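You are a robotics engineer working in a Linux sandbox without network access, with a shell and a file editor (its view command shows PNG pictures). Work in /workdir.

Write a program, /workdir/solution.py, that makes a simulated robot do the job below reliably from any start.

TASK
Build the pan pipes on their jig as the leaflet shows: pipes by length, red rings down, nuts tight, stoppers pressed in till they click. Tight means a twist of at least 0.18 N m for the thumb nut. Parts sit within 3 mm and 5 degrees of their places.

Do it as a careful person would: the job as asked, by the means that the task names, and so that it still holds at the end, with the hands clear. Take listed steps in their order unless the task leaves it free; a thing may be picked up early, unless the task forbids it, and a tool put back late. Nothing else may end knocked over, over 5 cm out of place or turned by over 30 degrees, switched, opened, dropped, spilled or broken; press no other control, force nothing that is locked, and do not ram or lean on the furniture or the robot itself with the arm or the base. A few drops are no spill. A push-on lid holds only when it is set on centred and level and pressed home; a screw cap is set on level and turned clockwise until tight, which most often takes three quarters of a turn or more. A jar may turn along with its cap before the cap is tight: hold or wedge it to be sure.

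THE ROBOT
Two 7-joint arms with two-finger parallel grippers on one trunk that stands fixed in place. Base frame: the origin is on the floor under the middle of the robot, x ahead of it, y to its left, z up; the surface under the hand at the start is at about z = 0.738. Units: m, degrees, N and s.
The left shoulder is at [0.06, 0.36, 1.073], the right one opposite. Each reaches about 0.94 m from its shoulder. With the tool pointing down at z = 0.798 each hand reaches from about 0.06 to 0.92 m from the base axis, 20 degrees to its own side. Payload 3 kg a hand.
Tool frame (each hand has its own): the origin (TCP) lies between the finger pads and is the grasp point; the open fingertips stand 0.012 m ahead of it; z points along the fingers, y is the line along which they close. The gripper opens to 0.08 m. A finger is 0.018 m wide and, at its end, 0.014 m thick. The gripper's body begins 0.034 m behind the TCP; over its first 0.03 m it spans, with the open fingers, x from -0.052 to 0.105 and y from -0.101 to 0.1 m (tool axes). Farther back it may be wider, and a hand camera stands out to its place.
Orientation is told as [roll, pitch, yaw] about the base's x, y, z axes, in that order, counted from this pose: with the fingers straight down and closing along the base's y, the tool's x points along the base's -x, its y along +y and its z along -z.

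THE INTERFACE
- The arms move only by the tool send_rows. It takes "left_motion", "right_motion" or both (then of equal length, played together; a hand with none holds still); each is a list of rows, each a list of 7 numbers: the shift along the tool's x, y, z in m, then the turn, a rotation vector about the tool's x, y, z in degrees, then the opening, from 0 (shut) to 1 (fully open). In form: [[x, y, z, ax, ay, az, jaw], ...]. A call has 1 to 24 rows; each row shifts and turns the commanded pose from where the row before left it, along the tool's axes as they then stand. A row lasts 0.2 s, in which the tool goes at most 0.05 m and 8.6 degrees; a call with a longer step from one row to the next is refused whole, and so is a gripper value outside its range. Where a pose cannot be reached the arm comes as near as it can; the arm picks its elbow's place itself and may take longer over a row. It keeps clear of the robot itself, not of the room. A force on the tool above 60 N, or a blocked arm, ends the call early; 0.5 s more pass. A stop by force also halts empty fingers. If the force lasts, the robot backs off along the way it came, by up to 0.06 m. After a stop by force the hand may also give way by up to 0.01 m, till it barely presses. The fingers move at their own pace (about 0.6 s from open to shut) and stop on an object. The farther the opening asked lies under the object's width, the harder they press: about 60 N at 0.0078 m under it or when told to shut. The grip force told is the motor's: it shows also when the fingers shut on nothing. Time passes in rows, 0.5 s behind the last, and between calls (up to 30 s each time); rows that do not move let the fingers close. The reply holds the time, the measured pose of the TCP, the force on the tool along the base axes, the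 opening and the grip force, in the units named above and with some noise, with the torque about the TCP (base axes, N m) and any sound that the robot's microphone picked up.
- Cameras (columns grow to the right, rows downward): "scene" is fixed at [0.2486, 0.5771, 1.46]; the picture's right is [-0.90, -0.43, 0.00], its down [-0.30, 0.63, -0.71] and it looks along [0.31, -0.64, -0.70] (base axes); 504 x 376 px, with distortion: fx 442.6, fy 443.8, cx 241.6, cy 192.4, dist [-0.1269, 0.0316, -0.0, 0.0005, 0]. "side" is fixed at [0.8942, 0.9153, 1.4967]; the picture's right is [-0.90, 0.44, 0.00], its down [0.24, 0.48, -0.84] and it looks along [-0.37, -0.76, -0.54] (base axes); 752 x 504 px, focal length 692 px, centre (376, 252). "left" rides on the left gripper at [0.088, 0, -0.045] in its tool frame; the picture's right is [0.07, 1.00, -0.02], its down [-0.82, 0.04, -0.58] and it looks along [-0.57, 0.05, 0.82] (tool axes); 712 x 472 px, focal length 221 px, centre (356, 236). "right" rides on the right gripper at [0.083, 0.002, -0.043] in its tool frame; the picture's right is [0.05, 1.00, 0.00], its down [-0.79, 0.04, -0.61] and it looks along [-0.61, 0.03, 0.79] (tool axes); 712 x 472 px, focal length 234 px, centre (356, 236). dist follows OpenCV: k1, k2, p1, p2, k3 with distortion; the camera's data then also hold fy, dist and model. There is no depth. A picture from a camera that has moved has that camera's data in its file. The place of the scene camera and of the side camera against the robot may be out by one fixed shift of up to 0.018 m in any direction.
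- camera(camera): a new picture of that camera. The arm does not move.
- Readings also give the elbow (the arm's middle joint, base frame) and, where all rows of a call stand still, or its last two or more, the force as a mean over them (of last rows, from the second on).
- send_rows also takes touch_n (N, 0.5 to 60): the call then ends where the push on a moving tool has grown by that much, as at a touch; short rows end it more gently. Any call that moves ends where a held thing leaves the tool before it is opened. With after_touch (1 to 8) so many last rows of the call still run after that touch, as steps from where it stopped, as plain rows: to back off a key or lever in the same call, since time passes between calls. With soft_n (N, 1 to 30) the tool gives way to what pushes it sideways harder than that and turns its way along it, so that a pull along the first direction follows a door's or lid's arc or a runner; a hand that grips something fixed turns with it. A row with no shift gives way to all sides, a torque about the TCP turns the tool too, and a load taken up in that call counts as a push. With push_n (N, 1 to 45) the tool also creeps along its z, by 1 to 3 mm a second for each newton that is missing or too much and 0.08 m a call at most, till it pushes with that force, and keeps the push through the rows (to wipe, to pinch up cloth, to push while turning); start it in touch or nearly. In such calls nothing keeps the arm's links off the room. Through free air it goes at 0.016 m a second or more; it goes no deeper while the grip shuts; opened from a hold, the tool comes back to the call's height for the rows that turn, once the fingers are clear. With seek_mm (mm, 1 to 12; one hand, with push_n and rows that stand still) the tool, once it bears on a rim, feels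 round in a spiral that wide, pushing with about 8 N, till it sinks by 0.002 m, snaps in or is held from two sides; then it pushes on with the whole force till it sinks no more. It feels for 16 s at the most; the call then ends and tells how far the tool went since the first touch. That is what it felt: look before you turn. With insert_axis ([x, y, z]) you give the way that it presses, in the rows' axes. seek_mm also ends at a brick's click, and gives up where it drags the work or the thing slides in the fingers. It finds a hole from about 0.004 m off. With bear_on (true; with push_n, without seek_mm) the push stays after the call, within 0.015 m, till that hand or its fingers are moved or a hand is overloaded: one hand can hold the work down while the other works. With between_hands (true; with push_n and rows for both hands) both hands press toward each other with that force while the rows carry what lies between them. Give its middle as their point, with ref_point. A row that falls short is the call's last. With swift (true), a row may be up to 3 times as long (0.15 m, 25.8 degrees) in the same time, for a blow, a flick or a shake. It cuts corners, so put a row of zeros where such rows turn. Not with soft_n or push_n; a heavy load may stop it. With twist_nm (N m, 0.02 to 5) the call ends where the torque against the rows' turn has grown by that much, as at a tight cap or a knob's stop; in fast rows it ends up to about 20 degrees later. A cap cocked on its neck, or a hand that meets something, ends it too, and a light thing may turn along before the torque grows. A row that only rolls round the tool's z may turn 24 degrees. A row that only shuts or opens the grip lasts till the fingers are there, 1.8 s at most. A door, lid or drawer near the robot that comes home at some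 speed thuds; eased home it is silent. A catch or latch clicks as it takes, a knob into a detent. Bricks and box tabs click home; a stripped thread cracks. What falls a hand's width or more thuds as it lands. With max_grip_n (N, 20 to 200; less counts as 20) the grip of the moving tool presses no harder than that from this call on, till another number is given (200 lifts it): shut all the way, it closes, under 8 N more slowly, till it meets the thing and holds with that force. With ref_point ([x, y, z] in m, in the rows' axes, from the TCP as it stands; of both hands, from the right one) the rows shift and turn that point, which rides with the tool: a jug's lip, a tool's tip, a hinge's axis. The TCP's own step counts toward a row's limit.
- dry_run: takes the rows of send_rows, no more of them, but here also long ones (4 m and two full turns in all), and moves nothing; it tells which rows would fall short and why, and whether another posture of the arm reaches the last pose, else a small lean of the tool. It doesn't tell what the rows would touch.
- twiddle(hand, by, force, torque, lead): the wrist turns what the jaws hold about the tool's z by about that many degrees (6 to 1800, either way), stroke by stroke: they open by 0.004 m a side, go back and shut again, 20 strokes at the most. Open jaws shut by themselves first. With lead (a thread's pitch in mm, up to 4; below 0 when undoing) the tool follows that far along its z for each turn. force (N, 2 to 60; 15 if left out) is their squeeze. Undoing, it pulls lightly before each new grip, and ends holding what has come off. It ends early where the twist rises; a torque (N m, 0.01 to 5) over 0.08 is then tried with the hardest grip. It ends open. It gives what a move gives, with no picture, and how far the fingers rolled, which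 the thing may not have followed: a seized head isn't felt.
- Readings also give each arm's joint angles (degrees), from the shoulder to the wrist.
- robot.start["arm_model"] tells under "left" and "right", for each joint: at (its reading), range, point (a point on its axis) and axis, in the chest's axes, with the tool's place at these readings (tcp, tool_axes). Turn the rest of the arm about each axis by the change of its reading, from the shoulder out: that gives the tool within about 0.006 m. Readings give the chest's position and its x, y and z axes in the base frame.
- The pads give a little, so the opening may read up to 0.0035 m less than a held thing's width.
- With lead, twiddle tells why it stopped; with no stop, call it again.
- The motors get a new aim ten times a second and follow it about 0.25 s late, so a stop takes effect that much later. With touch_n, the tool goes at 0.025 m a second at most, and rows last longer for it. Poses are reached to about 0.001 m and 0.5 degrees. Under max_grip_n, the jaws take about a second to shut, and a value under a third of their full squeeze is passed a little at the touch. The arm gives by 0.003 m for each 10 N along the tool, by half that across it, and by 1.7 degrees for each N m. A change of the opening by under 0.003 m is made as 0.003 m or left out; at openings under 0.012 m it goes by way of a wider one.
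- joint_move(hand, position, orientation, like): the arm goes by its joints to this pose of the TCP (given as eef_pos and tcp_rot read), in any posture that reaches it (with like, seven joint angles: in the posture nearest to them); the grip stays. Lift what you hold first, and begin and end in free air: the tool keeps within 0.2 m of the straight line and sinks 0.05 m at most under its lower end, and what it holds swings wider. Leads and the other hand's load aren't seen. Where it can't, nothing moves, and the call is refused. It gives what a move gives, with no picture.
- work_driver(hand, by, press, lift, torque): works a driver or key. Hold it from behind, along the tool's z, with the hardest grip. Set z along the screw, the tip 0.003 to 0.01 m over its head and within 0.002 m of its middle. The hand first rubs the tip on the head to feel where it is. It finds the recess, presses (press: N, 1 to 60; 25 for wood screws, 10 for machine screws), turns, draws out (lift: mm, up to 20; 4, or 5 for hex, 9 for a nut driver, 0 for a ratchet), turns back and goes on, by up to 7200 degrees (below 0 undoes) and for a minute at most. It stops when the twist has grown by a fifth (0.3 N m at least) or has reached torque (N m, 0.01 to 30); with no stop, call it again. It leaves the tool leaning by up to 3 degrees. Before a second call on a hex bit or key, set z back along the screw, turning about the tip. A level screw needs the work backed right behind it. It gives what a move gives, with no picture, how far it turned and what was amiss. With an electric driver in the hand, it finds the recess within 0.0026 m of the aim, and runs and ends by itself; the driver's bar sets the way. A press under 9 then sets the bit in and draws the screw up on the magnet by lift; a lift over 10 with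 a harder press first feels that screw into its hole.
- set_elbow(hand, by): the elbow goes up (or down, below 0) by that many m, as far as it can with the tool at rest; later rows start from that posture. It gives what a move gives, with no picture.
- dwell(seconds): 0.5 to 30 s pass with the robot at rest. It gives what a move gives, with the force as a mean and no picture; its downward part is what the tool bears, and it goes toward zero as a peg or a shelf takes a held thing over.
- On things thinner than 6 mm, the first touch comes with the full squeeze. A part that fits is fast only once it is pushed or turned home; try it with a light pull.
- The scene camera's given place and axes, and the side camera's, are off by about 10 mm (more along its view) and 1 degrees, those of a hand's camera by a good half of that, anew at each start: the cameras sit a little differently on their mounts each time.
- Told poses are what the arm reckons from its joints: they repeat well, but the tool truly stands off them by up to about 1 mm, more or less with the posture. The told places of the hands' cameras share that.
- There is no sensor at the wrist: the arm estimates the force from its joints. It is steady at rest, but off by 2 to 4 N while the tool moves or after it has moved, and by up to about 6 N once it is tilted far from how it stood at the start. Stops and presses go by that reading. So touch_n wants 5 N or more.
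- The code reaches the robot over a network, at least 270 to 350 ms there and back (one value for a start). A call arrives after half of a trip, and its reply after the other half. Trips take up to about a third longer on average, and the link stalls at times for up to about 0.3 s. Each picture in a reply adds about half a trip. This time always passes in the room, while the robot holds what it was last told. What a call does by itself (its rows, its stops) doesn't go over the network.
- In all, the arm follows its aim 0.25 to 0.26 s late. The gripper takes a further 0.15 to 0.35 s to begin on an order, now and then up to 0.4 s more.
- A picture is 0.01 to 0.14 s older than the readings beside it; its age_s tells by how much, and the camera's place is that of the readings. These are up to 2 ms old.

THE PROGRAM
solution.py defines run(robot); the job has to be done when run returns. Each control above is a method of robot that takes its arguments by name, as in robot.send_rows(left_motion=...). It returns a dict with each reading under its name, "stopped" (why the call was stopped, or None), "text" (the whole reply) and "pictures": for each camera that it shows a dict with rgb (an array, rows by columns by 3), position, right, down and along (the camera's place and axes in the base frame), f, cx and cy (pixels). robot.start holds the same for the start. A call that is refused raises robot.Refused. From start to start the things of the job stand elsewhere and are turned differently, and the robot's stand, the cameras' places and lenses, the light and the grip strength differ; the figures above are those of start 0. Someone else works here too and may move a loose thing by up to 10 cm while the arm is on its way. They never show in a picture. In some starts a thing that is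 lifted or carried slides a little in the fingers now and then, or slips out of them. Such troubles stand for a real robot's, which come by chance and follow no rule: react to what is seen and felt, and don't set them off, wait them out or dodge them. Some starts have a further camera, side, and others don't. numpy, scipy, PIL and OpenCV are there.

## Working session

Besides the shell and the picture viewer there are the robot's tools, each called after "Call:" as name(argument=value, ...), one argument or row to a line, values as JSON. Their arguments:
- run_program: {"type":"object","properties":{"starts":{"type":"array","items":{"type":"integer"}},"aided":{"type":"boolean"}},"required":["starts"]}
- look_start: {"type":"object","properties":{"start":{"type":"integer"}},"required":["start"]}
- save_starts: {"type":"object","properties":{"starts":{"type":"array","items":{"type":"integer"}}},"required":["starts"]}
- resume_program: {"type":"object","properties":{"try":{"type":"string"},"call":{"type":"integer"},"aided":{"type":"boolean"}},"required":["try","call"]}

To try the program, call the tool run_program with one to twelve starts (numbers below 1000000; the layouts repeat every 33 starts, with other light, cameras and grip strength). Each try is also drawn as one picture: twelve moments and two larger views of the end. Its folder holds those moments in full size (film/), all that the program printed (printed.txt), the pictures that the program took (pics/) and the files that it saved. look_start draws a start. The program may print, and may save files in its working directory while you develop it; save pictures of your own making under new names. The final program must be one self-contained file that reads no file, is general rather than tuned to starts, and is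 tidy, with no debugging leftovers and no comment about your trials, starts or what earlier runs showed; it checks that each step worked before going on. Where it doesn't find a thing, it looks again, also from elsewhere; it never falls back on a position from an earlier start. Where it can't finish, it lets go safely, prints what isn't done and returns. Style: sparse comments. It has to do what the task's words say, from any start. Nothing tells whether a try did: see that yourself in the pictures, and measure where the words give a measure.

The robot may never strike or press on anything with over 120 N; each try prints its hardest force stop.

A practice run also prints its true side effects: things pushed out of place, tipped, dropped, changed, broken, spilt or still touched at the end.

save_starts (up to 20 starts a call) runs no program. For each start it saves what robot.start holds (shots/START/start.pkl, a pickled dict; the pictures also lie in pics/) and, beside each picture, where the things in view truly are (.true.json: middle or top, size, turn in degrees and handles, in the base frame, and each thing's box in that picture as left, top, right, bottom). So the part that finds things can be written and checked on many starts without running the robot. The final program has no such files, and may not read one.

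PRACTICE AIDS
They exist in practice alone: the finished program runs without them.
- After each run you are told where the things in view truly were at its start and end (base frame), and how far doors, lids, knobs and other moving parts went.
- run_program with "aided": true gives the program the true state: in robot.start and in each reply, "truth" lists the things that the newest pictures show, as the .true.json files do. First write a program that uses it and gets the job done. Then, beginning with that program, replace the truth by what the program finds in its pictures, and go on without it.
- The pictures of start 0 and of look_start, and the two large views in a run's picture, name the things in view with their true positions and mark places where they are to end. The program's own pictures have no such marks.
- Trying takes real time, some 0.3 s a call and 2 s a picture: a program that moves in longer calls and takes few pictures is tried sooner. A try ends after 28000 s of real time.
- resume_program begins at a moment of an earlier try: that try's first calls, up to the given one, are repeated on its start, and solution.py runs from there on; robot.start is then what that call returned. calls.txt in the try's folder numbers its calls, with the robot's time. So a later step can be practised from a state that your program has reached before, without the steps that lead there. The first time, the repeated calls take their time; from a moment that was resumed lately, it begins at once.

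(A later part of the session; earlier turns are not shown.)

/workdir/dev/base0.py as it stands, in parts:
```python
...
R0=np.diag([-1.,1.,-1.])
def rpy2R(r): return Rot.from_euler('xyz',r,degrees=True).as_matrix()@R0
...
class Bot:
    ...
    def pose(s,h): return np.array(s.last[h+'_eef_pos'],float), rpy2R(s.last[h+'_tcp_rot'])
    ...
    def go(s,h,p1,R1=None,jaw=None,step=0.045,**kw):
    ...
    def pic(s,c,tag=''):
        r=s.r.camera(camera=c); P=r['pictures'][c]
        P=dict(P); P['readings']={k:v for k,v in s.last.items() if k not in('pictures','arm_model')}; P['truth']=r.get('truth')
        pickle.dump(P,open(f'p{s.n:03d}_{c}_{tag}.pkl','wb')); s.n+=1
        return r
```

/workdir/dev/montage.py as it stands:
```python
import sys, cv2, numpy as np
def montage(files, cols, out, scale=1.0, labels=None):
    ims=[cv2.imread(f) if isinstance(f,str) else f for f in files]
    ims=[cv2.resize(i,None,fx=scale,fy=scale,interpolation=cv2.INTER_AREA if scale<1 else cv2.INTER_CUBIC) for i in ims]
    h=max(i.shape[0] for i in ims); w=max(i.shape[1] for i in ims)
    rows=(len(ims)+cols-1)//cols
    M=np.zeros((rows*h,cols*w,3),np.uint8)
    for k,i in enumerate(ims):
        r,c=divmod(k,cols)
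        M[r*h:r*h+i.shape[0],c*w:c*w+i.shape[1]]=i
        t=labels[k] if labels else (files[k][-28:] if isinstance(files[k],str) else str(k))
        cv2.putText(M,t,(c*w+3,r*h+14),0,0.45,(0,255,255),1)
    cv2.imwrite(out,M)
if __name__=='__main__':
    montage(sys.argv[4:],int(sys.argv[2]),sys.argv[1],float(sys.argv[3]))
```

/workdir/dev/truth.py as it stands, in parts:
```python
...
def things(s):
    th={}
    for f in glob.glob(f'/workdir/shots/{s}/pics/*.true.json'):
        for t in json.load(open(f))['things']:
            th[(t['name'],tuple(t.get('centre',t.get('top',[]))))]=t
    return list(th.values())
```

```bash
cd /workdir; head -24 runs/004_start0/printed.txt; python3 - <<'EOF'
import cv2,glob,sys,pickle
sys.path.insert(0,'dev')
from montage import montage
L=lambda f:cv2.rotate(pickle.load(open(f,'rb'))['rgb'][...,::-1].copy(),cv2.ROTATE_180)
fs=sorted(glob.glob('runs/004_start0/p*hand.pkl'))
montage([L(f)[60:310,230:480] for f in fs],3,'pics/m.png',2.2)
fs=sorted(glob.glob('runs/004_start0/p*pad.pkl'))+sorted(glob.glob('runs/004_start0/p*own.pkl'))
montage([L(f)[200:400,230:480] for f in fs[:3]]+[L(fs[3])[0:200,230:480]],2,'pics/m2.png',2.6)
EOF
```

```text
right [ 0.557 -0.02   1.025] [0.5563, -0.0197, 1.0255] [0.1, 35.0, 0.2] [17.2, 33.2, 15.4, 78.2, 9.7, 99.7, 31.3]
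right [ 0.5395 -0.02    0.9051] [0.5397, -0.0201, 0.9042] [0.2, 35.1, 0.2] [17.9, 37.3, 14.7, 89.8, 9.0, 84.2, 28.6]
right [0.5403 0.05   0.8651] [0.5408, 0.0504, 0.8646] [0.0, 35.0, 0.2] [23.4, 48.1, 15.5, 77.7, 8.6, 84.1, 33.6]
right [ 0.5403 -0.09    0.8651] [0.5396, -0.0905, 0.8662] [0.3, 35.0, -0.3] [13.7, 34.9, 12.5, 99.4, 8.0, 78.2, 22.4]
right [ 0.6003 -0.02    0.8651] [0.6002, -0.0192, 0.8646] [-0.2, 35.0, 0.1] [18.8, 51.3, 12.7, 71.0, 6.4, 89.6, 27.7]
right [ 0.5152 -0.02    0.8835] [0.515, -0.021, 0.883] [-0.1, -0.1, -0.2] [27.2, 19.3, 9.5, 123.6, -5.4, 37.5, 40.7]
right [ 0.5285 -0.0115  0.9096] [0.5288, -0.0103, 0.9093] [0.0, 25.1, 45.3] [24.7, 32.5, 15.5, 95.3, -10.8, 78.6, -1.1]
right [ 0.52  -0.022  0.91 ] [0.5195, -0.0226, 0.9098] [0.1, 20.1, 90.0] [22.1, 23.7, 19.8, 110.8, -25.6, 63.1, -33.6]
right [0.52   0.0052 0.8835] [0.521, 0.0055, 0.885] [0.0, -0.1, 90.1] [14.5, 23.6, 24.3, 118.8, -14.7, 40.3, -41.8]
right [ 0.5285 -0.0285  0.9096] [0.5278, -0.0282, 0.9089] [0.1, 24.8, -45.3] [18.2, 20.8, 11.9, 116.6, 25.1, 52.5, 57.9]
right [ 0.52  -0.018  0.91 ] [0.5201, -0.0182, 0.9102] [-0.4, 20.4, -90.2] [26.4, 14.5, 8.6, 128.8, 31.5, 29.0, 97.9]
right [ 0.52   -0.0352  0.8835] [0.5201, -0.0358, 0.8834] [0.1, -0.1, -89.9] [53.8, 19.4, -18.5, 124.4, 9.7, 37.5, 118.5]
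left [ 0.557 -0.02   1.025] [0.5573, -0.02, 1.0263] [0.2, 34.9, 0.2] [17.1, 38.7, 20.9, 70.6, 7.4, 101.2, 36.8]
left [ 0.5395 -0.02    0.9051] [0.5393, -0.0219, 0.9039] [0.1, 34.9, 0.2] [17.7, 42.0, 19.7, 83.5, 6.7, 85.4, 33.9]
left [0.5403 0.05   0.8651] [0.5406, 0.0491, 0.8648] [-0.3, 35.4, -0.1] [12.8, 39.1, 17.8, 93.9, 6.0, 79.6, 27.1]
left [ 0.5403 -0.09    0.8651] [0.5404, -0.0886, 0.8657] [0.3, 34.9, 0.3] [24.3, 53.5, 19.4, 69.3, 6.0, 86.6, 38.3]
left [ 0.6003 -0.02    0.8651] [0.6003, -0.0207, 0.8644] [-0.2, 34.9, -0.1] [19.6, 56.4, 17.0, 62.9, 4.3, 91.8, 32.0]
left [ 0.5152 -0.02    0.8835] [0.5154, -0.0199, 0.8836] [-0.1, -0.1, 0.0] [26.7, 23.0, 13.4, 118.0, -8.1, 39.7, 45.3]
left [ 0.5285 -0.0115  0.9096] [0.5282, -0.0121, 0.91] [-0.1, 25.1, 44.8] [17.8, 24.3, 16.1, 112.0, 22.9, 52.4, 62.3]
left [ 0.52  -0.022  0.91 ] [0.5196, -0.022, 0.91] [0.2, 19.7, 90.2] [28.1, 17.7, 10.3, 124.6, 27.0, 28.4, 105.0]
left [0.52   0.0052 0.8835] [0.5206, 0.0056, 0.8832] [0.1, 0.1, 90.1] [59.4, 22.4, -22.1, 120.4, 13.4, 39.5, 118.5]
left [ 0.5285 -0.0285  0.9096] [0.5284, -0.0283, 0.9088] [0.3, 25.1, -45.3] [39.2, 35.9, 1.6, 88.2, -3.2, 80.9, -3.5]
left [ 0.52  -0.018  0.91 ] [0.5192, -0.0183, 0.9114] [0.1, 19.9, -90.0] [39.8, 26.4, 4.0, 104.7, -18.0, 64.2, -36.3]
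left [ 0.52   -0.0352  0.8835] [0.5209, -0.0355, 0.8835] [0.1, 0.0, -89.9] [31.9, 24.6, 9.0, 114.7, -5.8, 40.9, -45.3]
```

View /workdir/pics/m.png

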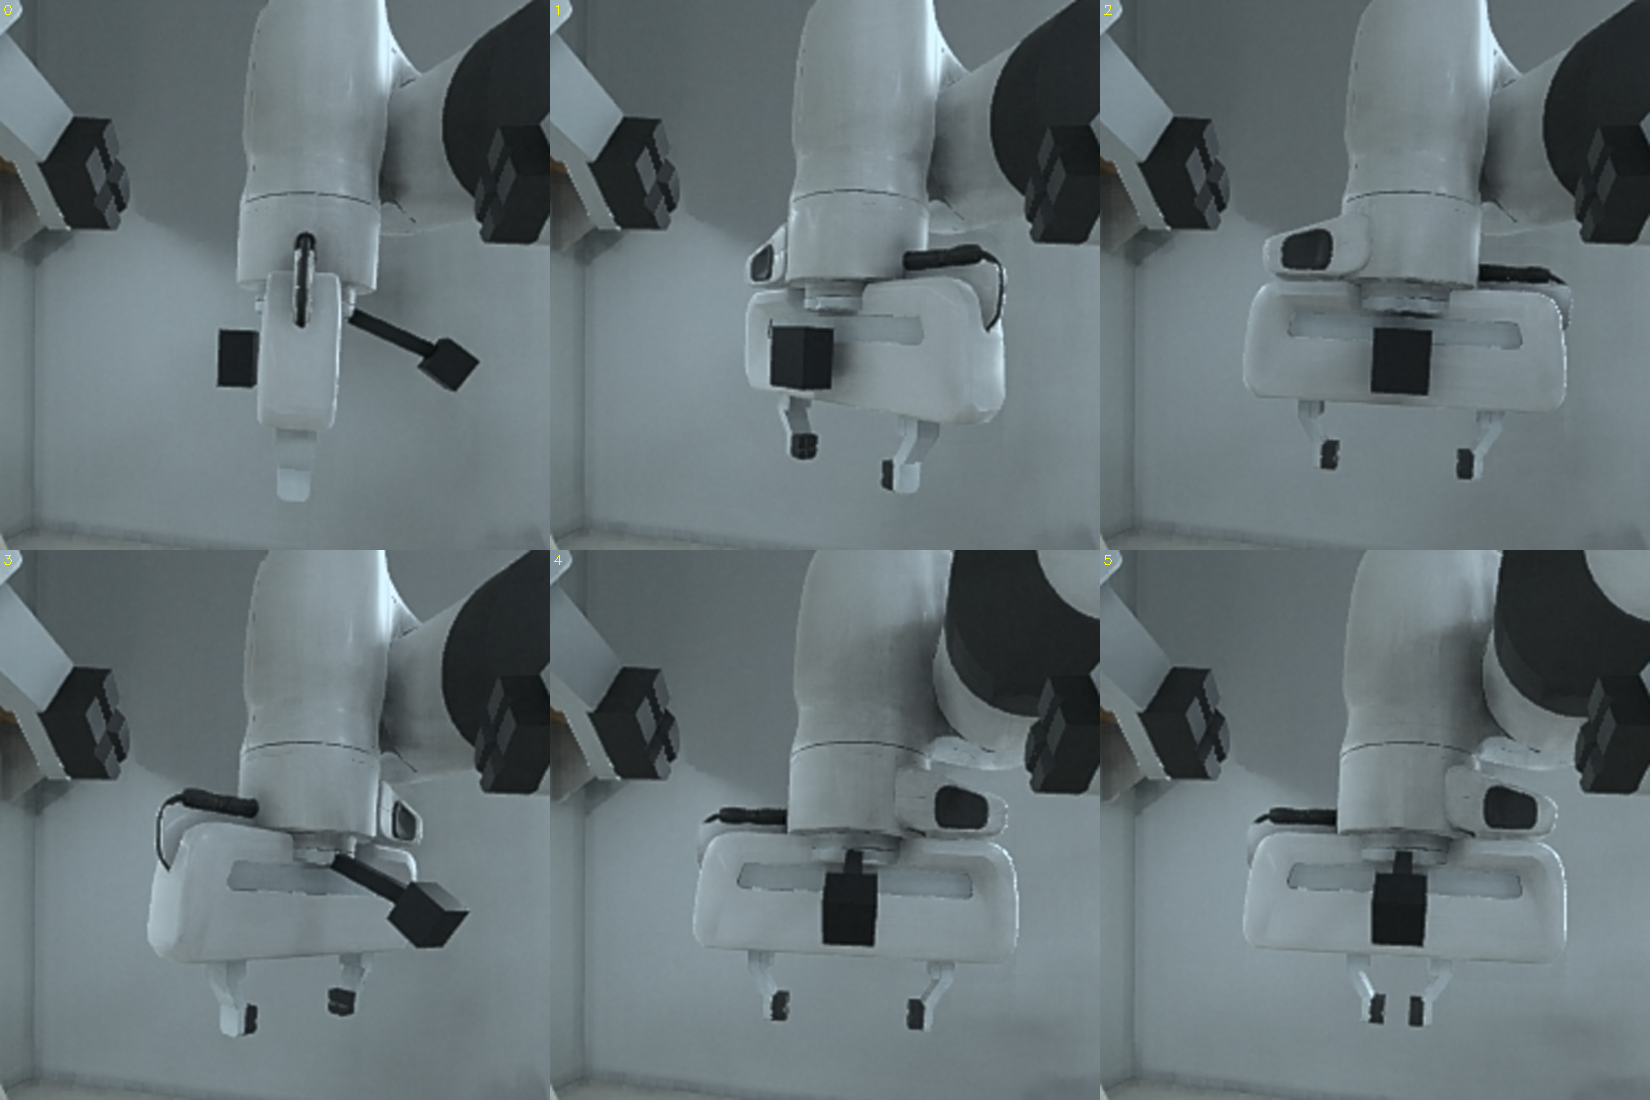

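View /workdir/pics/m2.png

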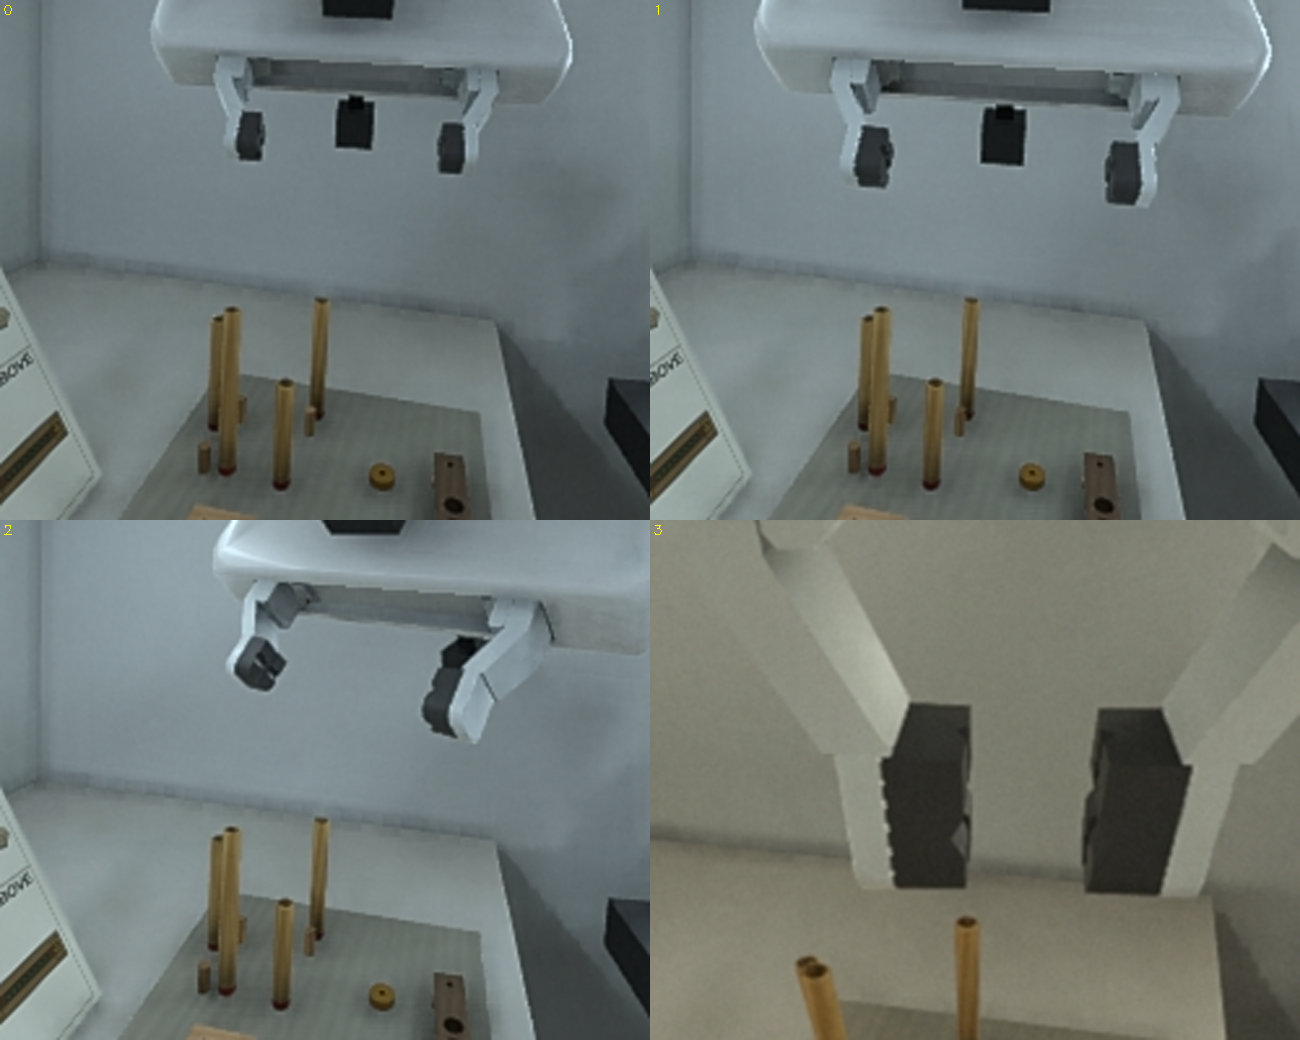

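```bash
cd /workdir
cat dev/base0.py > solution.py; cat >> solution.py <<'EOF'
CAM=np.array([.085,0,-.044]); AX=np.array([-.59,0,.807])
def aim(target,dist,rpy):
    R=rpy2R(rpy); return np.array(target)-R@AX*dist-R@CAM,R
def run(robot):
    b=Bot(robot)
    th=robot.start['truth']; th=th['things'] if isinstance(th,dict) else th
    c=np.array([t['centre'] for t in th if t['name']=='cane pipe']); m=c.mean(0); m[2]=.75
    b.go('left',[0.58,0.16,1.11],[0,30,0]) if b.pose('left')[0][1]<.16 else None
    b.go('right',[0.58,-0.24,1.11],[0,30,0])
    b.go('left',[0.58,0.16,1.11],[0,30,0])
    b.pic('left','over'); b.pic('right','over')
    b.go('left',[0.45,0.45,1.12],[0,0,0])
    for h,sg in (('right',-1),('left',1)):
        tg=m+[-.12,sg*.04,0]
        for off,d,rpy in [((0,0,0),.2,(0,30,0)),((0,0,0),.24,(0,-5,0)),((0,-sg*.03,0),.24,(0,5,-sg*100)),((0,0,0),.22,(0,30,-sg*50)),((0,0,0),.24,(0,5,sg*60))]:
            p,R=aim(tg+off,d,rpy)
            if abs(b.pose(h)[0][2]-1.11)<.03: b.go(h,[p[0],p[1],1.08],R)
            b.go(h,p,R); b.last=robot.dwell(seconds=.5); b.pic(h,'cal')
            print(h,p.round(4),b.last[h+'_eef_pos'],b.last[h+'_tcp_rot'],b.last[h+'_joint angles'],file=open('log.txt','a'))
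        b.go(h,[p[0],p[1],1.08],[0,0,0])
        for off,rpy in [((0,sg*.22,.31),(0,30,0)),((0,sg*.34,.31),(0,30,0)),((-.05,sg*.28,.27),(0,0,0))]:
            b.go(h,m+off,rpy); b.last=robot.dwell(seconds=.5); b.pic(h,'pipes')
        b.go(h,[0.45,sg*0.45,1.12],[0,0,0])
EOF
```

```text
(no output)
```

Call:
run_program(
  starts=[1,3,4,7,8,14,17,18,36,43,67,33],
  aided=true,
)

```text
start 1: the program ran to its end; ended at 94 s after 59 calls; force stops 0; side effects: none; picture: runs/005_start1/film.png
truly, at the start (base frame, m): post band middle [0.526, 0.188, 0.774], turned 92.0 degrees; plain band middle [0.546, -0.163, 0.748], turned 102.0 degrees; cane pipe middle [0.737, -0.283, 0.839], turned 17.0 degrees; cane pipe middle [0.788, -0.311, 0.828], turned 167.0 degrees; cane pipe middle [0.659, 0.259, 0.819], turned -15.0 degrees; cane pipe middle [0.723, 0.358, 0.805], turned -83.0 degrees; cane pipe middle [0.753, 0.283, 0.799], turned 12.0 degrees; cane pipe middle [0.725, -0.222, 0.789], turned 35.0 degrees; cane pipe middle [0.787, -0.228, 0.783], turned -146.0 degrees; cane pipe middle [0.662, 0.31, 0.778], turned -6.0 degrees; thumb nut middle [0.587, 0.245, 0.744], turned -174.0 degrees; thumb nut middle [0.615, -0.264, 0.744], turned -110.0 degrees; pipe stopper middle [0.588, 0.193, 0.746], turned 0.0 degrees; pipe stopper middle [0.583, 0.155, 0.746], turned -88.0 degrees; pipe stopper middle [0.647, 0.056, 0.746], turned -20.0 degrees; pipe stopper middle [0.593, 0.001, 0.746], turned 78.0 degrees
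truly, at the end (base frame, m): post band middle [0.526, 0.188, 0.774], turned 92.0 degrees; plain band middle [0.546, -0.163, 0.748], turned 102.0 degrees; cane pipe middle [0.737, -0.283, 0.839], turned 17.0 degrees; cane pipe middle [0.788, -0.311, 0.828], turned 167.0 degrees; cane pipe middle [0.659, 0.259, 0.819], turned -15.0 degrees; cane pipe middle [0.723, 0.358, 0.805], turned -83.0 degrees; cane pipe middle [0.753, 0.283, 0.799], turned 12.0 degrees; cane pipe middle [0.725, -0.222, 0.789], turned 35.0 degrees; cane pipe middle [0.787, -0.228, 0.783], turned -146.0 degrees; cane pipe middle [0.662, 0.31, 0.778], turned -6.0 degrees; thumb nut middle [0.587, 0.245, 0.744], turned -174.0 degrees; thumb nut middle [0.615, -0.264, 0.744], turned -110.0 degrees; pipe stopper middle [0.588, 0.193, 0.746], turned 0.0 degrees; pipe stopper middle [0.583, 0.155, 0.746], turned -88.0 degrees; pipe stopper middle [0.647, 0.056, 0.746], turned -20.0 degrees; pipe stopper middle [0.593, 0.001, 0.746], turned 78.0 degrees

start 3: the program ran to its end; ended at 90 s after 60 calls; force stops 0; side effects: none; picture: runs/005_start3/film.png
truly, at the start (base frame, m): post band middle [0.455, 0.087, 0.788], turned -97.0 degrees; plain band middle [0.412, -0.276, 0.766], turned 95.0 degrees; cane pipe middle [0.62, -0.426, 0.854], turned -54.0 degrees; cane pipe middle [0.67, 0.187, 0.843], turned 75.0 degrees; cane pipe middle [0.63, 0.132, 0.834], turned 13.0 degrees; cane pipe middle [0.678, 0.153, 0.82], turned 55.0 degrees; cane pipe middle [0.615, -0.353, 0.813], turned 52.0 degrees; cane pipe middle [0.593, 0.219, 0.803], turned -153.0 degrees; cane pipe middle [0.561, -0.341, 0.797], turned 139.0 degrees; cane pipe middle [0.538, -0.442,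 0.793], turned -94.0 degrees; thumb nut middle [0.512, 0.228, 0.758], turned -73.0 degrees; thumb nut middle [0.477, -0.378, 0.758], turned 172.0 degrees; pipe stopper middle [0.495, 0.072, 0.76], turned -129.0 degrees; pipe stopper middle [0.544, 0.002, 0.76], turned -13.0 degrees; pipe stopper middle [0.542, -0.031, 0.76], turned 113.0 degrees; pipe stopper middle [0.486, -0.061, 0.763], turned -22.0 degrees
truly, at the end (base frame, m): post band middle [0.455, 0.087, 0.788], turned -97.0 degrees; plain band middle [0.412, -0.276, 0.766], turned 95.0 degrees; cane pipe middle [0.62, -0.426, 0.854], turned -54.0 degrees; cane pipe middle [0.67, 0.187, 0.843], turned 75.0 degrees; cane pipe middle [0.63, 0.132, 0.834], turned 13.0 degrees; cane pipe middle [0.678, 0.153, 0.82], turned 55.0 degrees; cane pipe middle [0.615, -0.353, 0.813], turned 52.0 degrees; cane pipe middle [0.593, 0.219, 0.803], turned -153.0 degrees; cane pipe middle [0.561, -0.341, 0.797], turned 139.0 degrees; cane pipe middle [0.538, -0.442, 0.793], turned -94.0 degrees; thumb nut middle [0.512, 0.228, 0.758], turned -73.0 degrees; thumb nut middle [0.477, -0.378, 0.758], turned 172.0 degrees; pipe stopper middle [0.495, 0.072, 0.76], turned -129.0 degrees; pipe stopper middle [0.544, 0.002, 0.76], turned -13.0 degrees; pipe stopper middle [0.542, -0.031, 0.76], turned 113.0 degrees; pipe stopper middle [0.486, -0.061, 0.763], turned -22.0 degrees

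start 4: the program ran to its end; ended at 96 s after 59 calls; force stops 0; side effects: none; picture: runs/005_start4/film.png
truly, at the start (base frame, m): post band middle [0.477, 0.215, 0.786], turned -79.0 degrees; plain band middle [0.568, -0.153, 0.763], turned 105.0 degrees; cane pipe middle [0.803, -0.162, 0.852], turned -156.0 degrees; cane pipe middle [0.684, 0.337, 0.841], turned -119.0 degrees; cane pipe middle [0.736, -0.186, 0.832], turned 4.0 degrees; cane pipe middle [0.809, -0.205, 0.818], turned 150.0 degrees; cane pipe middle [0.612, 0.373, 0.811], turned -170.0 degrees; cane pipe middle [0.66, 0.423, 0.801], turned -107.0 degrees; cane pipe middle [0.627, 0.335, 0.795], turned -81.0 degrees; cane pipe middle [0.772, -0.237, 0.79], turned 139.0 degrees; thumb nut middle [0.544, 0.298, 0.756], turned -141.0 degrees; thumb nut middle [0.641, -0.207, 0.756], turned 143.0 degrees; pipe stopper middle [0.542, 0.212, 0.758], turned -62.0 degrees; pipe stopper middle [0.554, 0.195, 0.758], turned -86.0 degrees; pipe stopper middle [0.61, 0.148, 0.758], turned 177.0 degrees; pipe stopper middle [0.575, 0.053, 0.758], turned 118.0 degrees
truly, at the end (base frame, m): post band middle [0.477, 0.215, 0.786], turned -79.0 degrees; plain band middle [0.568, -0.153, 0.763], turned 105.0 degrees; cane pipe middle [0.803, -0.162, 0.852], turned -156.0 degrees; cane pipe middle [0.684, 0.337, 0.841], turned -119.0 degrees; cane pipe middle [0.736, -0.186, 0.832], turned 4.0 degrees; cane pipe middle [0.809, -0.205, 0.818], turned 150.0 degrees; cane pipe middle [0.612, 0.373, 0.811], turned -170.0 degrees; cane pipe middle [0.66, 0.423, 0.801], turned -107.0 degrees; cane pipe middle [0.627, 0.335, 0.795], turned -81.0 degrees; cane pipe middle [0.772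, -0.237, 0.79], turned 139.0 degrees; thumb nut middle [0.544, 0.298, 0.756], turned -141.0 degrees; thumb nut middle [0.641, -0.207, 0.756], turned 143.0 degrees; pipe stopper middle [0.542, 0.212, 0.758], turned -62.0 degrees; pipe stopper middle [0.554, 0.195, 0.758], turned -86.0 degrees; pipe stopper middle [0.61, 0.148, 0.758], turned 177.0 degrees; pipe stopper middle [0.575, 0.053, 0.758], turned 118.0 degrees

start 7: the program ran to its end; ended at 89 s after 59 calls; force stops 0; side effects: none; picture: runs/005_start7/film.png
truly, at the start (base frame, m): post band middle [0.423, 0.158, 0.78], turned -102.0 degrees; plain band middle [0.412, -0.174, 0.761], turned -90.0 degrees; cane pipe middle [0.635, 0.243, 0.848], turned -23.0 degrees; cane pipe middle [0.61, -0.317, 0.837], turned 24.0 degrees; cane pipe middle [0.562, 0.324, 0.828], turned 63.0 degrees; cane pipe middle [0.547, -0.243, 0.815], turned 98.0 degrees; cane pipe middle [0.615, 0.334, 0.808], turned 141.0 degrees; cane pipe middle [0.628, -0.243, 0.798], turned 79.0 degrees; cane pipe middle [0.557, 0.243, 0.792], turned -67.0 degrees; cane pipe middle [0.534, -0.303, 0.788], turned 0.0 degrees; thumb nut middle [0.511, 0.244, 0.754], turned -14.0 degrees; thumb nut middle [0.482, -0.265, 0.754], turned 36.0 degrees; pipe stopper middle [0.473, 0.179, 0.756], turned -114.0 degrees; pipe stopper middle [0.502, 0.098, 0.759], turned 134.0 degrees; pipe stopper middle [0.489, 0.066, 0.759], turned -117.0 degrees; pipe stopper middle [0.488, 0.018, 0.759], turned 37.0 degrees
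truly, at the end (base frame, m): post band middle [0.423, 0.158, 0.78], turned -102.0 degrees; plain band middle [0.412, -0.174, 0.761], turned -90.0 degrees; cane pipe middle [0.635, 0.243, 0.848], turned -23.0 degrees; cane pipe middle [0.61, -0.317, 0.837], turned 24.0 degrees; cane pipe middle [0.562, 0.324, 0.828], turned 63.0 degrees; cane pipe middle [0.547, -0.243, 0.815], turned 98.0 degrees; cane pipe middle [0.615, 0.334, 0.808], turned 141.0 degrees; cane pipe middle [0.628, -0.243, 0.798], turned 79.0 degrees; cane pipe middle [0.557, 0.243, 0.792], turned -67.0 degrees; cane pipe middle [0.534, -0.303, 0.788], turned 0.0 degrees; thumb nut middle [0.511, 0.244, 0.754], turned -14.0 degrees; thumb nut middle [0.482, -0.265, 0.754], turned 36.0 degrees; pipe stopper middle [0.473, 0.179, 0.756], turned -114.0 degrees; pipe stopper middle [0.502, 0.098, 0.759], turned 134.0 degrees; pipe stopper middle [0.489, 0.066, 0.759], turned -117.0 degrees; pipe stopper middle [0.488, 0.018, 0.759], turned 37.0 degrees

start 8: the program ran to its end; ended at 90 s after 59 calls; force stops 0; side effects: none; picture: runs/005_start8/film.png
truly, at the start (base frame, m): post band middle [0.439, 0.058, 0.776], turned -95.0 degrees; plain band middle [0.407, -0.29, 0.753], turned -95.0 degrees; cane pipe middle [0.662, 0.1, 0.843], turned 56.0 degrees; cane pipe middle [0.647, -0.453, 0.832], turned -96.0 degrees; cane pipe middle [0.652, 0.197, 0.822], turned 95.0 degrees; cane pipe middle [0.564, -0.439, 0.808], turned -28.0 degrees; cane pipe middle [0.612, -0.395, 0.801], turned 65.0 degrees; cane pipe middle [0.604, 0.118, 0.791], turned -144.0 degrees; cane pipe middle [0.586, 0.209, 0.785], turned -115.0 degrees; cane pipe middle [0.541, -0.38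, 0.781], turned 47.0 degrees; thumb nut middle [0.553, 0.065, 0.745], turned -62.0 degrees; thumb nut middle [0.522, -0.409, 0.745], turned -29.0 degrees; pipe stopper middle [0.516, 0.051, 0.751], turned 23.0 degrees; pipe stopper middle [0.537, -0.013, 0.747], turned 157.0 degrees; pipe stopper middle [0.497, -0.029, 0.747], turned 104.0 degrees; pipe stopper middle [0.507, -0.077, 0.75], turned -14.0 degrees
truly, at the end (base frame, m): post band middle [0.439, 0.058, 0.776], turned -95.0 degrees; plain band middle [0.407, -0.29, 0.753], turned -95.0 degrees; cane pipe middle [0.662, 0.1, 0.843], turned 56.0 degrees; cane pipe middle [0.647, -0.453, 0.832], turned -96.0 degrees; cane pipe middle [0.652, 0.197, 0.822], turned 95.0 degrees; cane pipe middle [0.564, -0.439, 0.808], turned -28.0 degrees; cane pipe middle [0.612, -0.395, 0.801], turned 65.0 degrees; cane pipe middle [0.604, 0.118, 0.791], turned -144.0 degrees; cane pipe middle [0.586, 0.209, 0.785], turned -115.0 degrees; cane pipe middle [0.541, -0.38, 0.781], turned 47.0 degrees; thumb nut middle [0.553, 0.065, 0.745], turned -62.0 degrees; thumb nut middle [0.522, -0.409, 0.745], turned -29.0 degrees; pipe stopper middle [0.516, 0.051, 0.751], turned 23.0 degrees; pipe stopper middle [0.537, -0.013, 0.747], turned 157.0 degrees; pipe stopper middle [0.497, -0.029, 0.747], turned 104.0 degrees; pipe stopper middle [0.507, -0.077, 0.75], turned -14.0 degrees

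start 14: the program ran to its end; ended at 87 s after 59 calls; force stops 0; side effects: none; picture: runs/005_start14/film.png
truly, at the start (base frame, m): post band middle [0.532, 0.143, 0.787], turned -95.0 degrees; plain band middle [0.504, -0.183, 0.765], turned -95.0 degrees; cane pipe middle [0.663, 0.259, 0.85], turned 53.0 degrees; cane pipe middle [0.77, 0.21, 0.839], turned -82.0 degrees; cane pipe middle [0.733, 0.278, 0.831], turned -30.0 degrees; cane pipe middle [0.683, -0.358, 0.818], turned -18.0 degrees; cane pipe middle [0.653, -0.282, 0.811], turned -143.0 degrees; cane pipe middle [0.725, -0.294, 0.801], turned -74.0 degrees; cane pipe middle [0.671, 0.211, 0.796], turned 145.0 degrees; cane pipe middle [0.615, -0.356, 0.791], turned 56.0 degrees; thumb nut middle [0.622, 0.242, 0.758], turned -4.0 degrees; thumb nut middle [0.605, -0.315, 0.758], turned -22.0 degrees; pipe stopper middle [0.584, 0.154, 0.76], turned 122.0 degrees; pipe stopper middle [0.586, 0.103, 0.763], turned -66.0 degrees; pipe stopper middle [0.597, 0.044, 0.763], turned -107.0 degrees; pipe stopper middle [0.575, 0.014, 0.76], turned -118.0 degrees
truly, at the end (base frame, m): post band middle [0.532, 0.143, 0.787], turned -95.0 degrees; plain band middle [0.504, -0.183, 0.765], turned -95.0 degrees; cane pipe middle [0.663, 0.259, 0.85], turned 53.0 degrees; cane pipe middle [0.77, 0.21, 0.839], turned -82.0 degrees; cane pipe middle [0.733, 0.278, 0.831], turned -30.0 degrees; cane pipe middle [0.683, -0.358, 0.818], turned -18.0 degrees; cane pipe middle [0.653, -0.282, 0.811], turned -143.0 degrees; cane pipe middle [0.725, -0.294, 0.801], turned -74.0 degrees; cane pipe middle [0.671, 0.211, 0.796], turned 145.0 degrees; cane pipe middle [0.615, -0.356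, 0.791], turned 56.0 degrees; thumb nut middle [0.622, 0.242, 0.758], turned -4.0 degrees; thumb nut middle [0.605, -0.315, 0.758], turned -22.0 degrees; pipe stopper middle [0.584, 0.154, 0.76], turned 122.0 degrees; pipe stopper middle [0.586, 0.103, 0.763], turned -66.0 degrees; pipe stopper middle [0.597, 0.044, 0.763], turned -107.0 degrees; pipe stopper middle [0.575, 0.014, 0.76], turned -118.0 degrees

start 17: the program ran to its end; ended at 87 s after 59 calls; force stops 0; side effects: none; picture: runs/005_start17/film.png
truly, at the start (base frame, m): post band middle [0.433, 0.185, 0.785], turned -89.0 degrees; plain band middle [0.439, -0.144, 0.764], turned -89.0 degrees; cane pipe middle [0.576, -0.223, 0.849], turned -64.0 degrees; cane pipe middle [0.644, 0.268, 0.838], turned 172.0 degrees; cane pipe middle [0.655, 0.328, 0.829], turned 142.0 degrees; cane pipe middle [0.567, -0.277, 0.816], turned 97.0 degrees; cane pipe middle [0.578, 0.271, 0.81], turned 146.0 degrees; cane pipe middle [0.638, -0.215, 0.8], turned 28.0 degrees; cane pipe middle [0.551, 0.34, 0.794], turned 139.0 degrees; cane pipe middle [0.648, -0.26, 0.79], turned 105.0 degrees; thumb nut middle [0.542, 0.295, 0.757], turned 124.0 degrees; thumb nut middle [0.53, -0.233, 0.757], turned 159.0 degrees; pipe stopper middle [0.378, 0.195, 0.751], turned 152.0 degrees; pipe stopper middle [0.533, 0.13, 0.758], turned 63.0 degrees; pipe stopper middle [0.514, 0.075, 0.761], turned -111.0 degrees; pipe stopper middle [0.494, 0.035, 0.761], turned 69.0 degrees
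truly, at the end (base frame, m): post band middle [0.433, 0.185, 0.785], turned -89.0 degrees; plain band middle [0.439, -0.144, 0.764], turned -89.0 degrees; cane pipe middle [0.576, -0.223, 0.849], turned -64.0 degrees; cane pipe middle [0.644, 0.268, 0.838], turned 172.0 degrees; cane pipe middle [0.655, 0.328, 0.829], turned 142.0 degrees; cane pipe middle [0.567, -0.277, 0.816], turned 97.0 degrees; cane pipe middle [0.578, 0.271, 0.81], turned 146.0 degrees; cane pipe middle [0.638, -0.215, 0.8], turned 28.0 degrees; cane pipe middle [0.551, 0.34, 0.794], turned 139.0 degrees; cane pipe middle [0.648, -0.26, 0.79], turned 105.0 degrees; thumb nut middle [0.542, 0.295, 0.757], turned 124.0 degrees; thumb nut middle [0.53, -0.233, 0.757], turned 159.0 degrees; pipe stopper middle [0.378, 0.195, 0.751], turned 152.0 degrees; pipe stopper middle [0.533, 0.13, 0.758], turned 63.0 degrees; pipe stopper middle [0.514, 0.075, 0.761], turned -111.0 degrees; pipe stopper middle [0.494, 0.035, 0.761], turned 69.0 degrees

start 18: the program ran to its end; ended at 94 s after 59 calls; force stops 0; side effects: none; picture: runs/005_start18/film.png
truly, at the start (base frame, m): post band middle [0.498, 0.273, 0.787], turned -81.0 degrees; plain band middle [0.514, -0.051, 0.762], turned 83.0 degrees; cane pipe middle [0.657, 0.455, 0.851], turned 10.0 degrees; cane pipe middle [0.735, -0.181, 0.84], turned 41.0 degrees; cane pipe middle [0.749, -0.115, 0.831], turned -141.0 degrees; cane pipe middle [0.687, 0.381, 0.818], turned 118.0 degrees; cane pipe middle [0.603, 0.37, 0.812], turned 23.0 degrees; cane pipe middle [0.692, -0.158, 0.802], turned 89.0 degrees; cane pipe middle [0.59, 0.427, 0.796], turned -106.0 degrees; cane pipe middle [0.67, -0.114, 0.792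], turned 28.0 degrees; thumb nut middle [0.531, 0.37, 0.758], turned -17.0 degrees; thumb nut middle [0.588, -0.173, 0.758], turned 74.0 degrees; pipe stopper middle [0.542, 0.307, 0.76], turned 153.0 degrees; pipe stopper middle [0.429, 0.241, 0.75], turned 51.0 degrees; pipe stopper middle [0.617, 0.184, 0.76], turned -44.0 degrees; pipe stopper middle [0.437, 0.169, 0.75], turned -148.0 degrees
truly, at the end (base frame, m): post band middle [0.498, 0.273, 0.787], turned -81.0 degrees; plain band middle [0.514, -0.051, 0.762], turned 83.0 degrees; cane pipe middle [0.657, 0.455, 0.851], turned 10.0 degrees; cane pipe middle [0.735, -0.181, 0.84], turned 41.0 degrees; cane pipe middle [0.749, -0.115, 0.831], turned -141.0 degrees; cane pipe middle [0.687, 0.381, 0.818], turned 118.0 degrees; cane pipe middle [0.603, 0.37, 0.812], turned 23.0 degrees; cane pipe middle [0.692, -0.158, 0.802], turned 89.0 degrees; cane pipe middle [0.59, 0.427, 0.796], turned -106.0 degrees; cane pipe middle [0.67, -0.114, 0.792], turned 28.0 degrees; thumb nut middle [0.531, 0.37, 0.758], turned -17.0 degrees; thumb nut middle [0.588, -0.173, 0.758], turned 74.0 degrees; pipe stopper middle [0.542, 0.307, 0.76], turned 153.0 degrees; pipe stopper middle [0.429, 0.241, 0.75], turned 51.0 degrees; pipe stopper middle [0.617, 0.184, 0.76], turned -44.0 degrees; pipe stopper middle [0.437, 0.169, 0.75], turned -148.0 degrees

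start 36: the program ran to its end; ended at 91 s after 59 calls; force stops 0; side effects: none; picture: runs/005_start36/film.png
truly, at the start (base frame, m): post band middle [0.455, 0.087, 0.788], turned -97.0 degrees; plain band middle [0.412, -0.276, 0.766], turned 95.0 degrees; cane pipe middle [0.62, -0.426, 0.854], turned -54.0 degrees; cane pipe middle [0.67, 0.187, 0.843], turned 75.0 degrees; cane pipe middle [0.63, 0.132, 0.834], turned 13.0 degrees; cane pipe middle [0.678, 0.153, 0.82], turned 55.0 degrees; cane pipe middle [0.615, -0.353, 0.813], turned 52.0 degrees; cane pipe middle [0.593, 0.219, 0.803], turned -153.0 degrees; cane pipe middle [0.561, -0.341, 0.797], turned 139.0 degrees; cane pipe middle [0.538, -0.442, 0.793], turned -94.0 degrees; thumb nut middle [0.512, 0.228, 0.758], turned -73.0 degrees; thumb nut middle [0.477, -0.378, 0.758], turned 172.0 degrees; pipe stopper middle [0.495, 0.072, 0.76], turned -129.0 degrees; pipe stopper middle [0.544, 0.002, 0.76], turned -13.0 degrees; pipe stopper middle [0.542, -0.031, 0.76], turned 113.0 degrees; pipe stopper middle [0.486, -0.061, 0.763], turned -22.0 degrees
truly, at the end (base frame, m): post band middle [0.455, 0.087, 0.788], turned -97.0 degrees; plain band middle [0.412, -0.276, 0.766], turned 95.0 degrees; cane pipe middle [0.62, -0.426, 0.854], turned -54.0 degrees; cane pipe middle [0.67, 0.187, 0.843], turned 75.0 degrees; cane pipe middle [0.63, 0.132, 0.834], turned 13.0 degrees; cane pipe middle [0.678, 0.153, 0.82], turned 55.0 degrees; cane pipe middle [0.615, -0.353, 0.813], turned 52.0 degrees; cane pipe middle [0.593, 0.219, 0.803], turned -153.0 degrees; cane pipe middle [0.561, -0.341, 0.797], turned 139.0 degrees; cane pipe middle [0.538, -0.442, 0.793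], turned -94.0 degrees; thumb nut middle [0.512, 0.228, 0.758], turned -73.0 degrees; thumb nut middle [0.477, -0.378, 0.758], turned 172.0 degrees; pipe stopper middle [0.495, 0.072, 0.76], turned -129.0 degrees; pipe stopper middle [0.544, 0.002, 0.76], turned -13.0 degrees; pipe stopper middle [0.542, -0.031, 0.76], turned 113.0 degrees; pipe stopper middle [0.486, -0.061, 0.763], turned -22.0 degrees

start 43: the program ran to its end; ended at 95 s after 60 calls; force stops 0; side effects: none; picture: runs/005_start43/film.png
truly, at the start (base frame, m): post band middle [0.413, -0.013, 0.784], turned 83.0 degrees; plain band middle [0.316, -0.355, 0.761], turned -104.0 degrees; cane pipe middle [0.622, -0.005, 0.85], turned 69.0 degrees; cane pipe middle [0.571, 0.027, 0.839], turned -100.0 degrees; cane pipe middle [0.624, 0.083, 0.83], turned 91.0 degrees; cane pipe middle [0.57, 0.109, 0.816], turned 119.0 degrees; cane pipe middle [0.485, -0.546, 0.809], turned 75.0 degrees; cane pipe middle [0.419, -0.511, 0.799], turned -75.0 degrees; cane pipe middle [0.498, -0.485, 0.793], turned -35.0 degrees; cane pipe middle [0.466, -0.461, 0.789], turned 86.0 degrees; thumb nut middle [0.528, 0.022, 0.754], turned -46.0 degrees; thumb nut middle [0.412, -0.413, 0.754], turned 130.0 degrees; pipe stopper middle [0.485, -0.066, 0.756], turned 108.0 degrees; pipe stopper middle [0.439, -0.102, 0.756], turned -172.0 degrees; pipe stopper middle [0.345, -0.101, 0.756], turned -108.0 degrees; pipe stopper middle [0.471, -0.161, 0.756], turned 23.0 degrees
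truly, at the end (base frame, m): post band middle [0.413, -0.013, 0.784], turned 83.0 degrees; plain band middle [0.316, -0.355, 0.761], turned -104.0 degrees; cane pipe middle [0.622, -0.005, 0.85], turned 69.0 degrees; cane pipe middle [0.571, 0.027, 0.839], turned -100.0 degrees; cane pipe middle [0.624, 0.083, 0.83], turned 91.0 degrees; cane pipe middle [0.57, 0.109, 0.816], turned 119.0 degrees; cane pipe middle [0.485, -0.546, 0.809], turned 75.0 degrees; cane pipe middle [0.419, -0.511, 0.799], turned -75.0 degrees; cane pipe middle [0.498, -0.485, 0.793], turned -35.0 degrees; cane pipe middle [0.466, -0.461, 0.789], turned 86.0 degrees; thumb nut middle [0.528, 0.022, 0.754], turned -46.0 degrees; thumb nut middle [0.412, -0.413, 0.754], turned 130.0 degrees; pipe stopper middle [0.485, -0.066, 0.756], turned 108.0 degrees; pipe stopper middle [0.439, -0.102, 0.756], turned -172.0 degrees; pipe stopper middle [0.345, -0.101, 0.756], turned -108.0 degrees; pipe stopper middle [0.471, -0.161, 0.756], turned 23.0 degrees

start 67: the program ran to its end; ended at 88 s after 59 calls; force stops 0; side effects: none; picture: runs/005_start67/film.png
truly, at the start (base frame, m): post band middle [0.526, 0.188, 0.774], turned 92.0 degrees; plain band middle [0.546, -0.163, 0.748], turned 102.0 degrees; cane pipe middle [0.737, -0.283, 0.839], turned 17.0 degrees; cane pipe middle [0.788, -0.311, 0.828], turned 167.0 degrees; cane pipe middle [0.659, 0.259, 0.819], turned -15.0 degrees; cane pipe middle [0.723, 0.358, 0.805], turned -83.0 degrees; cane pipe middle [0.753, 0.283, 0.799], turned 12.0 degrees; cane pipe middle [0.725, -0.222, 0.789], turned 35.0 degrees; cane pipe middle [0.787, -0.228, 0.783], turned -146.0 degrees; cane pipe middle [0.662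, 0.31, 0.778], turned -6.0 degrees; thumb nut middle [0.587, 0.245, 0.744], turned -174.0 degrees; thumb nut middle [0.615, -0.264, 0.744], turned -110.0 degrees; pipe stopper middle [0.588, 0.193, 0.746], turned 0.0 degrees; pipe stopper middle [0.583, 0.155, 0.746], turned -88.0 degrees; pipe stopper middle [0.647, 0.056, 0.746], turned -20.0 degrees; pipe stopper middle [0.593, 0.001, 0.746], turned 78.0 degrees
truly, at the end (base frame, m): post band middle [0.526, 0.188, 0.774], turned 92.0 degrees; plain band middle [0.546, -0.163, 0.748], turned 102.0 degrees; cane pipe middle [0.737, -0.283, 0.839], turned 17.0 degrees; cane pipe middle [0.788, -0.311, 0.828], turned 167.0 degrees; cane pipe middle [0.659, 0.259, 0.819], turned -15.0 degrees; cane pipe middle [0.723, 0.358, 0.805], turned -83.0 degrees; cane pipe middle [0.753, 0.283, 0.799], turned 12.0 degrees; cane pipe middle [0.725, -0.222, 0.789], turned 35.0 degrees; cane pipe middle [0.787, -0.228, 0.783], turned -146.0 degrees; cane pipe middle [0.662, 0.31, 0.778], turned -6.0 degrees; thumb nut middle [0.587, 0.245, 0.744], turned -174.0 degrees; thumb nut middle [0.615, -0.264, 0.744], turned -110.0 degrees; pipe stopper middle [0.588, 0.193, 0.746], turned 0.0 degrees; pipe stopper middle [0.583, 0.155, 0.746], turned -88.0 degrees; pipe stopper middle [0.647, 0.056, 0.746], turned -20.0 degrees; pipe stopper middle [0.593, 0.001, 0.746], turned 78.0 degrees

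start 33: the program ran to its end; ended at 91 s after 59 calls; force stops 0; side effects: none; picture: runs/005_start33/film.png
truly, at the start (base frame, m): post band middle [0.452, 0.16, 0.783], turned 83.0 degrees; plain band middle [0.407, -0.149, 0.761], turned 86.0 degrees; cane pipe middle [0.69, 0.218, 0.846], turned -179.0 degrees; cane pipe middle [0.613, 0.229, 0.835], turned 91.0 degrees; cane pipe middle [0.605, -0.264, 0.827], turned -84.0 degrees; cane pipe middle [0.528, -0.355, 0.814], turned -63.0 degrees; cane pipe middle [0.631, -0.323, 0.807], turned 33.0 degrees; cane pipe middle [0.552, -0.254, 0.797], turned -51.0 degrees; cane pipe middle [0.685, 0.29, 0.792], turned 55.0 degrees; cane pipe middle [0.587, 0.266, 0.787], turned 37.0 degrees; thumb nut middle [0.527, 0.287, 0.754], turned 36.0 degrees; thumb nut middle [0.46, -0.266, 0.754], turned 145.0 degrees; pipe stopper middle [0.494, 0.166, 0.756], turned 89.0 degrees; pipe stopper middle [0.519, 0.104, 0.759], turned 110.0 degrees; pipe stopper middle [0.484, 0.052, 0.756], turned -161.0 degrees; pipe stopper middle [0.529, -0.008, 0.756], turned 90.0 degrees
truly, at the end (base frame, m): post band middle [0.452, 0.16, 0.783], turned 83.0 degrees; plain band middle [0.407, -0.149, 0.761], turned 86.0 degrees; cane pipe middle [0.69, 0.218, 0.846], turned -179.0 degrees; cane pipe middle [0.613, 0.229, 0.835], turned 91.0 degrees; cane pipe middle [0.605, -0.264, 0.827], turned -84.0 degrees; cane pipe middle [0.528, -0.355, 0.814], turned -63.0 degrees; cane pipe middle [0.631, -0.323, 0.807], turned 33.0 degrees; cane pipe middle [0.552, -0.254, 0.797], turned -51.0 degrees; cane pipe middle [0.685, 0.29, 0.792], turned 55.0 degrees; cane pipe middle [0.587, 0.266, 0.787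], turned 37.0 degrees; thumb nut middle [0.527, 0.287, 0.754], turned 36.0 degrees; thumb nut middle [0.46, -0.266, 0.754], turned 145.0 degrees; pipe stopper middle [0.494, 0.166, 0.756], turned 89.0 degrees; pipe stopper middle [0.519, 0.104, 0.759], turned 110.0 degrees; pipe stopper middle [0.484, 0.052, 0.756], turned -161.0 degrees; pipe stopper middle [0.529, -0.008, 0.756], turned 90.0 degrees
```

```bash
cd /workdir
cat > dev/vis0.py <<'EOF'
import numpy as np, cv2, pickle, glob
from scipy.spatial.transform import Rotation as Rot
from scipy.optimize import least_squares
from base0 import rpy2R
class View:
    def __init__(s,P,cal=None):
        s.P=P; s.img=P['rgb'].astype(np.float32); s.f=P['f']; s.c=np.array([P['cx'],P['cy']])-.5
        U,_,Vt=np.linalg.svd(np.array([P['right'],P['down'],P['along']]).T); s.R0=U@Vt; s.p0=np.array(P['position'],float)
        s.set(np.zeros(6) if cal is None else cal)
    def set(s,cal):
        s.p=s.p0+s.R0@cal[:3]; s.R=s.R0@Rot.from_rotvec(cal[3:6]).as_matrix(); return s
    def proj(s,X):
        Y=(np.asarray(X)-s.p)@s.R; return s.c+s.f*Y[...,:2]/np.maximum(Y[...,2:],1e-3)
    def ray(s,uv):
        uv=np.asarray(uv,float); return np.concatenate([(uv-s.c)/s.f,np.ones(uv.shape[:-1]+(1,))],-1)@s.R.T
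    def plane(s,uv,z):
        d=s.ray(uv); return s.p+d*((z-s.p[2])/d[...,2:])
    def ortho(s,z,c,half,res,img=None):
        x,y=np.meshgrid(np.arange(half[0],-half[0],-res)+c[0],np.arange(half[1],-half[1],-res)+c[1],indexing='ij')
        uv=s.proj(np.stack([x,y,np.full_like(x,z)],-1)).astype('f4')
        return cv2.remap(s.img if img is None else img,uv[...,0],uv[...,1],cv2.INTER_CUBIC),x,y
def load(pat): return [View(pickle.load(open(f,'rb'))) for f in sorted(glob.glob('/workdir/runs/'+pat))]
def bgr(a): return np.ascontiguousarray(np.clip(a,0,255).astype(np.uint8)[...,::-1])
EOF
cd dev; python3 - <<'EOF'
from vis0 import *
from montage import montage
ims=[];lab=[]
for s in [1,3,4,7,8,14,17,18,36,43,67,33]:
    V=load(f'005_start{s}/p*over.pkl'); v=V[s%2]
    ims.append(cv2.rotate(bgr(v.img),cv2.ROTATE_180)); lab.append(str(s))
montage(ims,3,'../pics/m.png',.75,lab)
EOF
```

```text
(no output)
```

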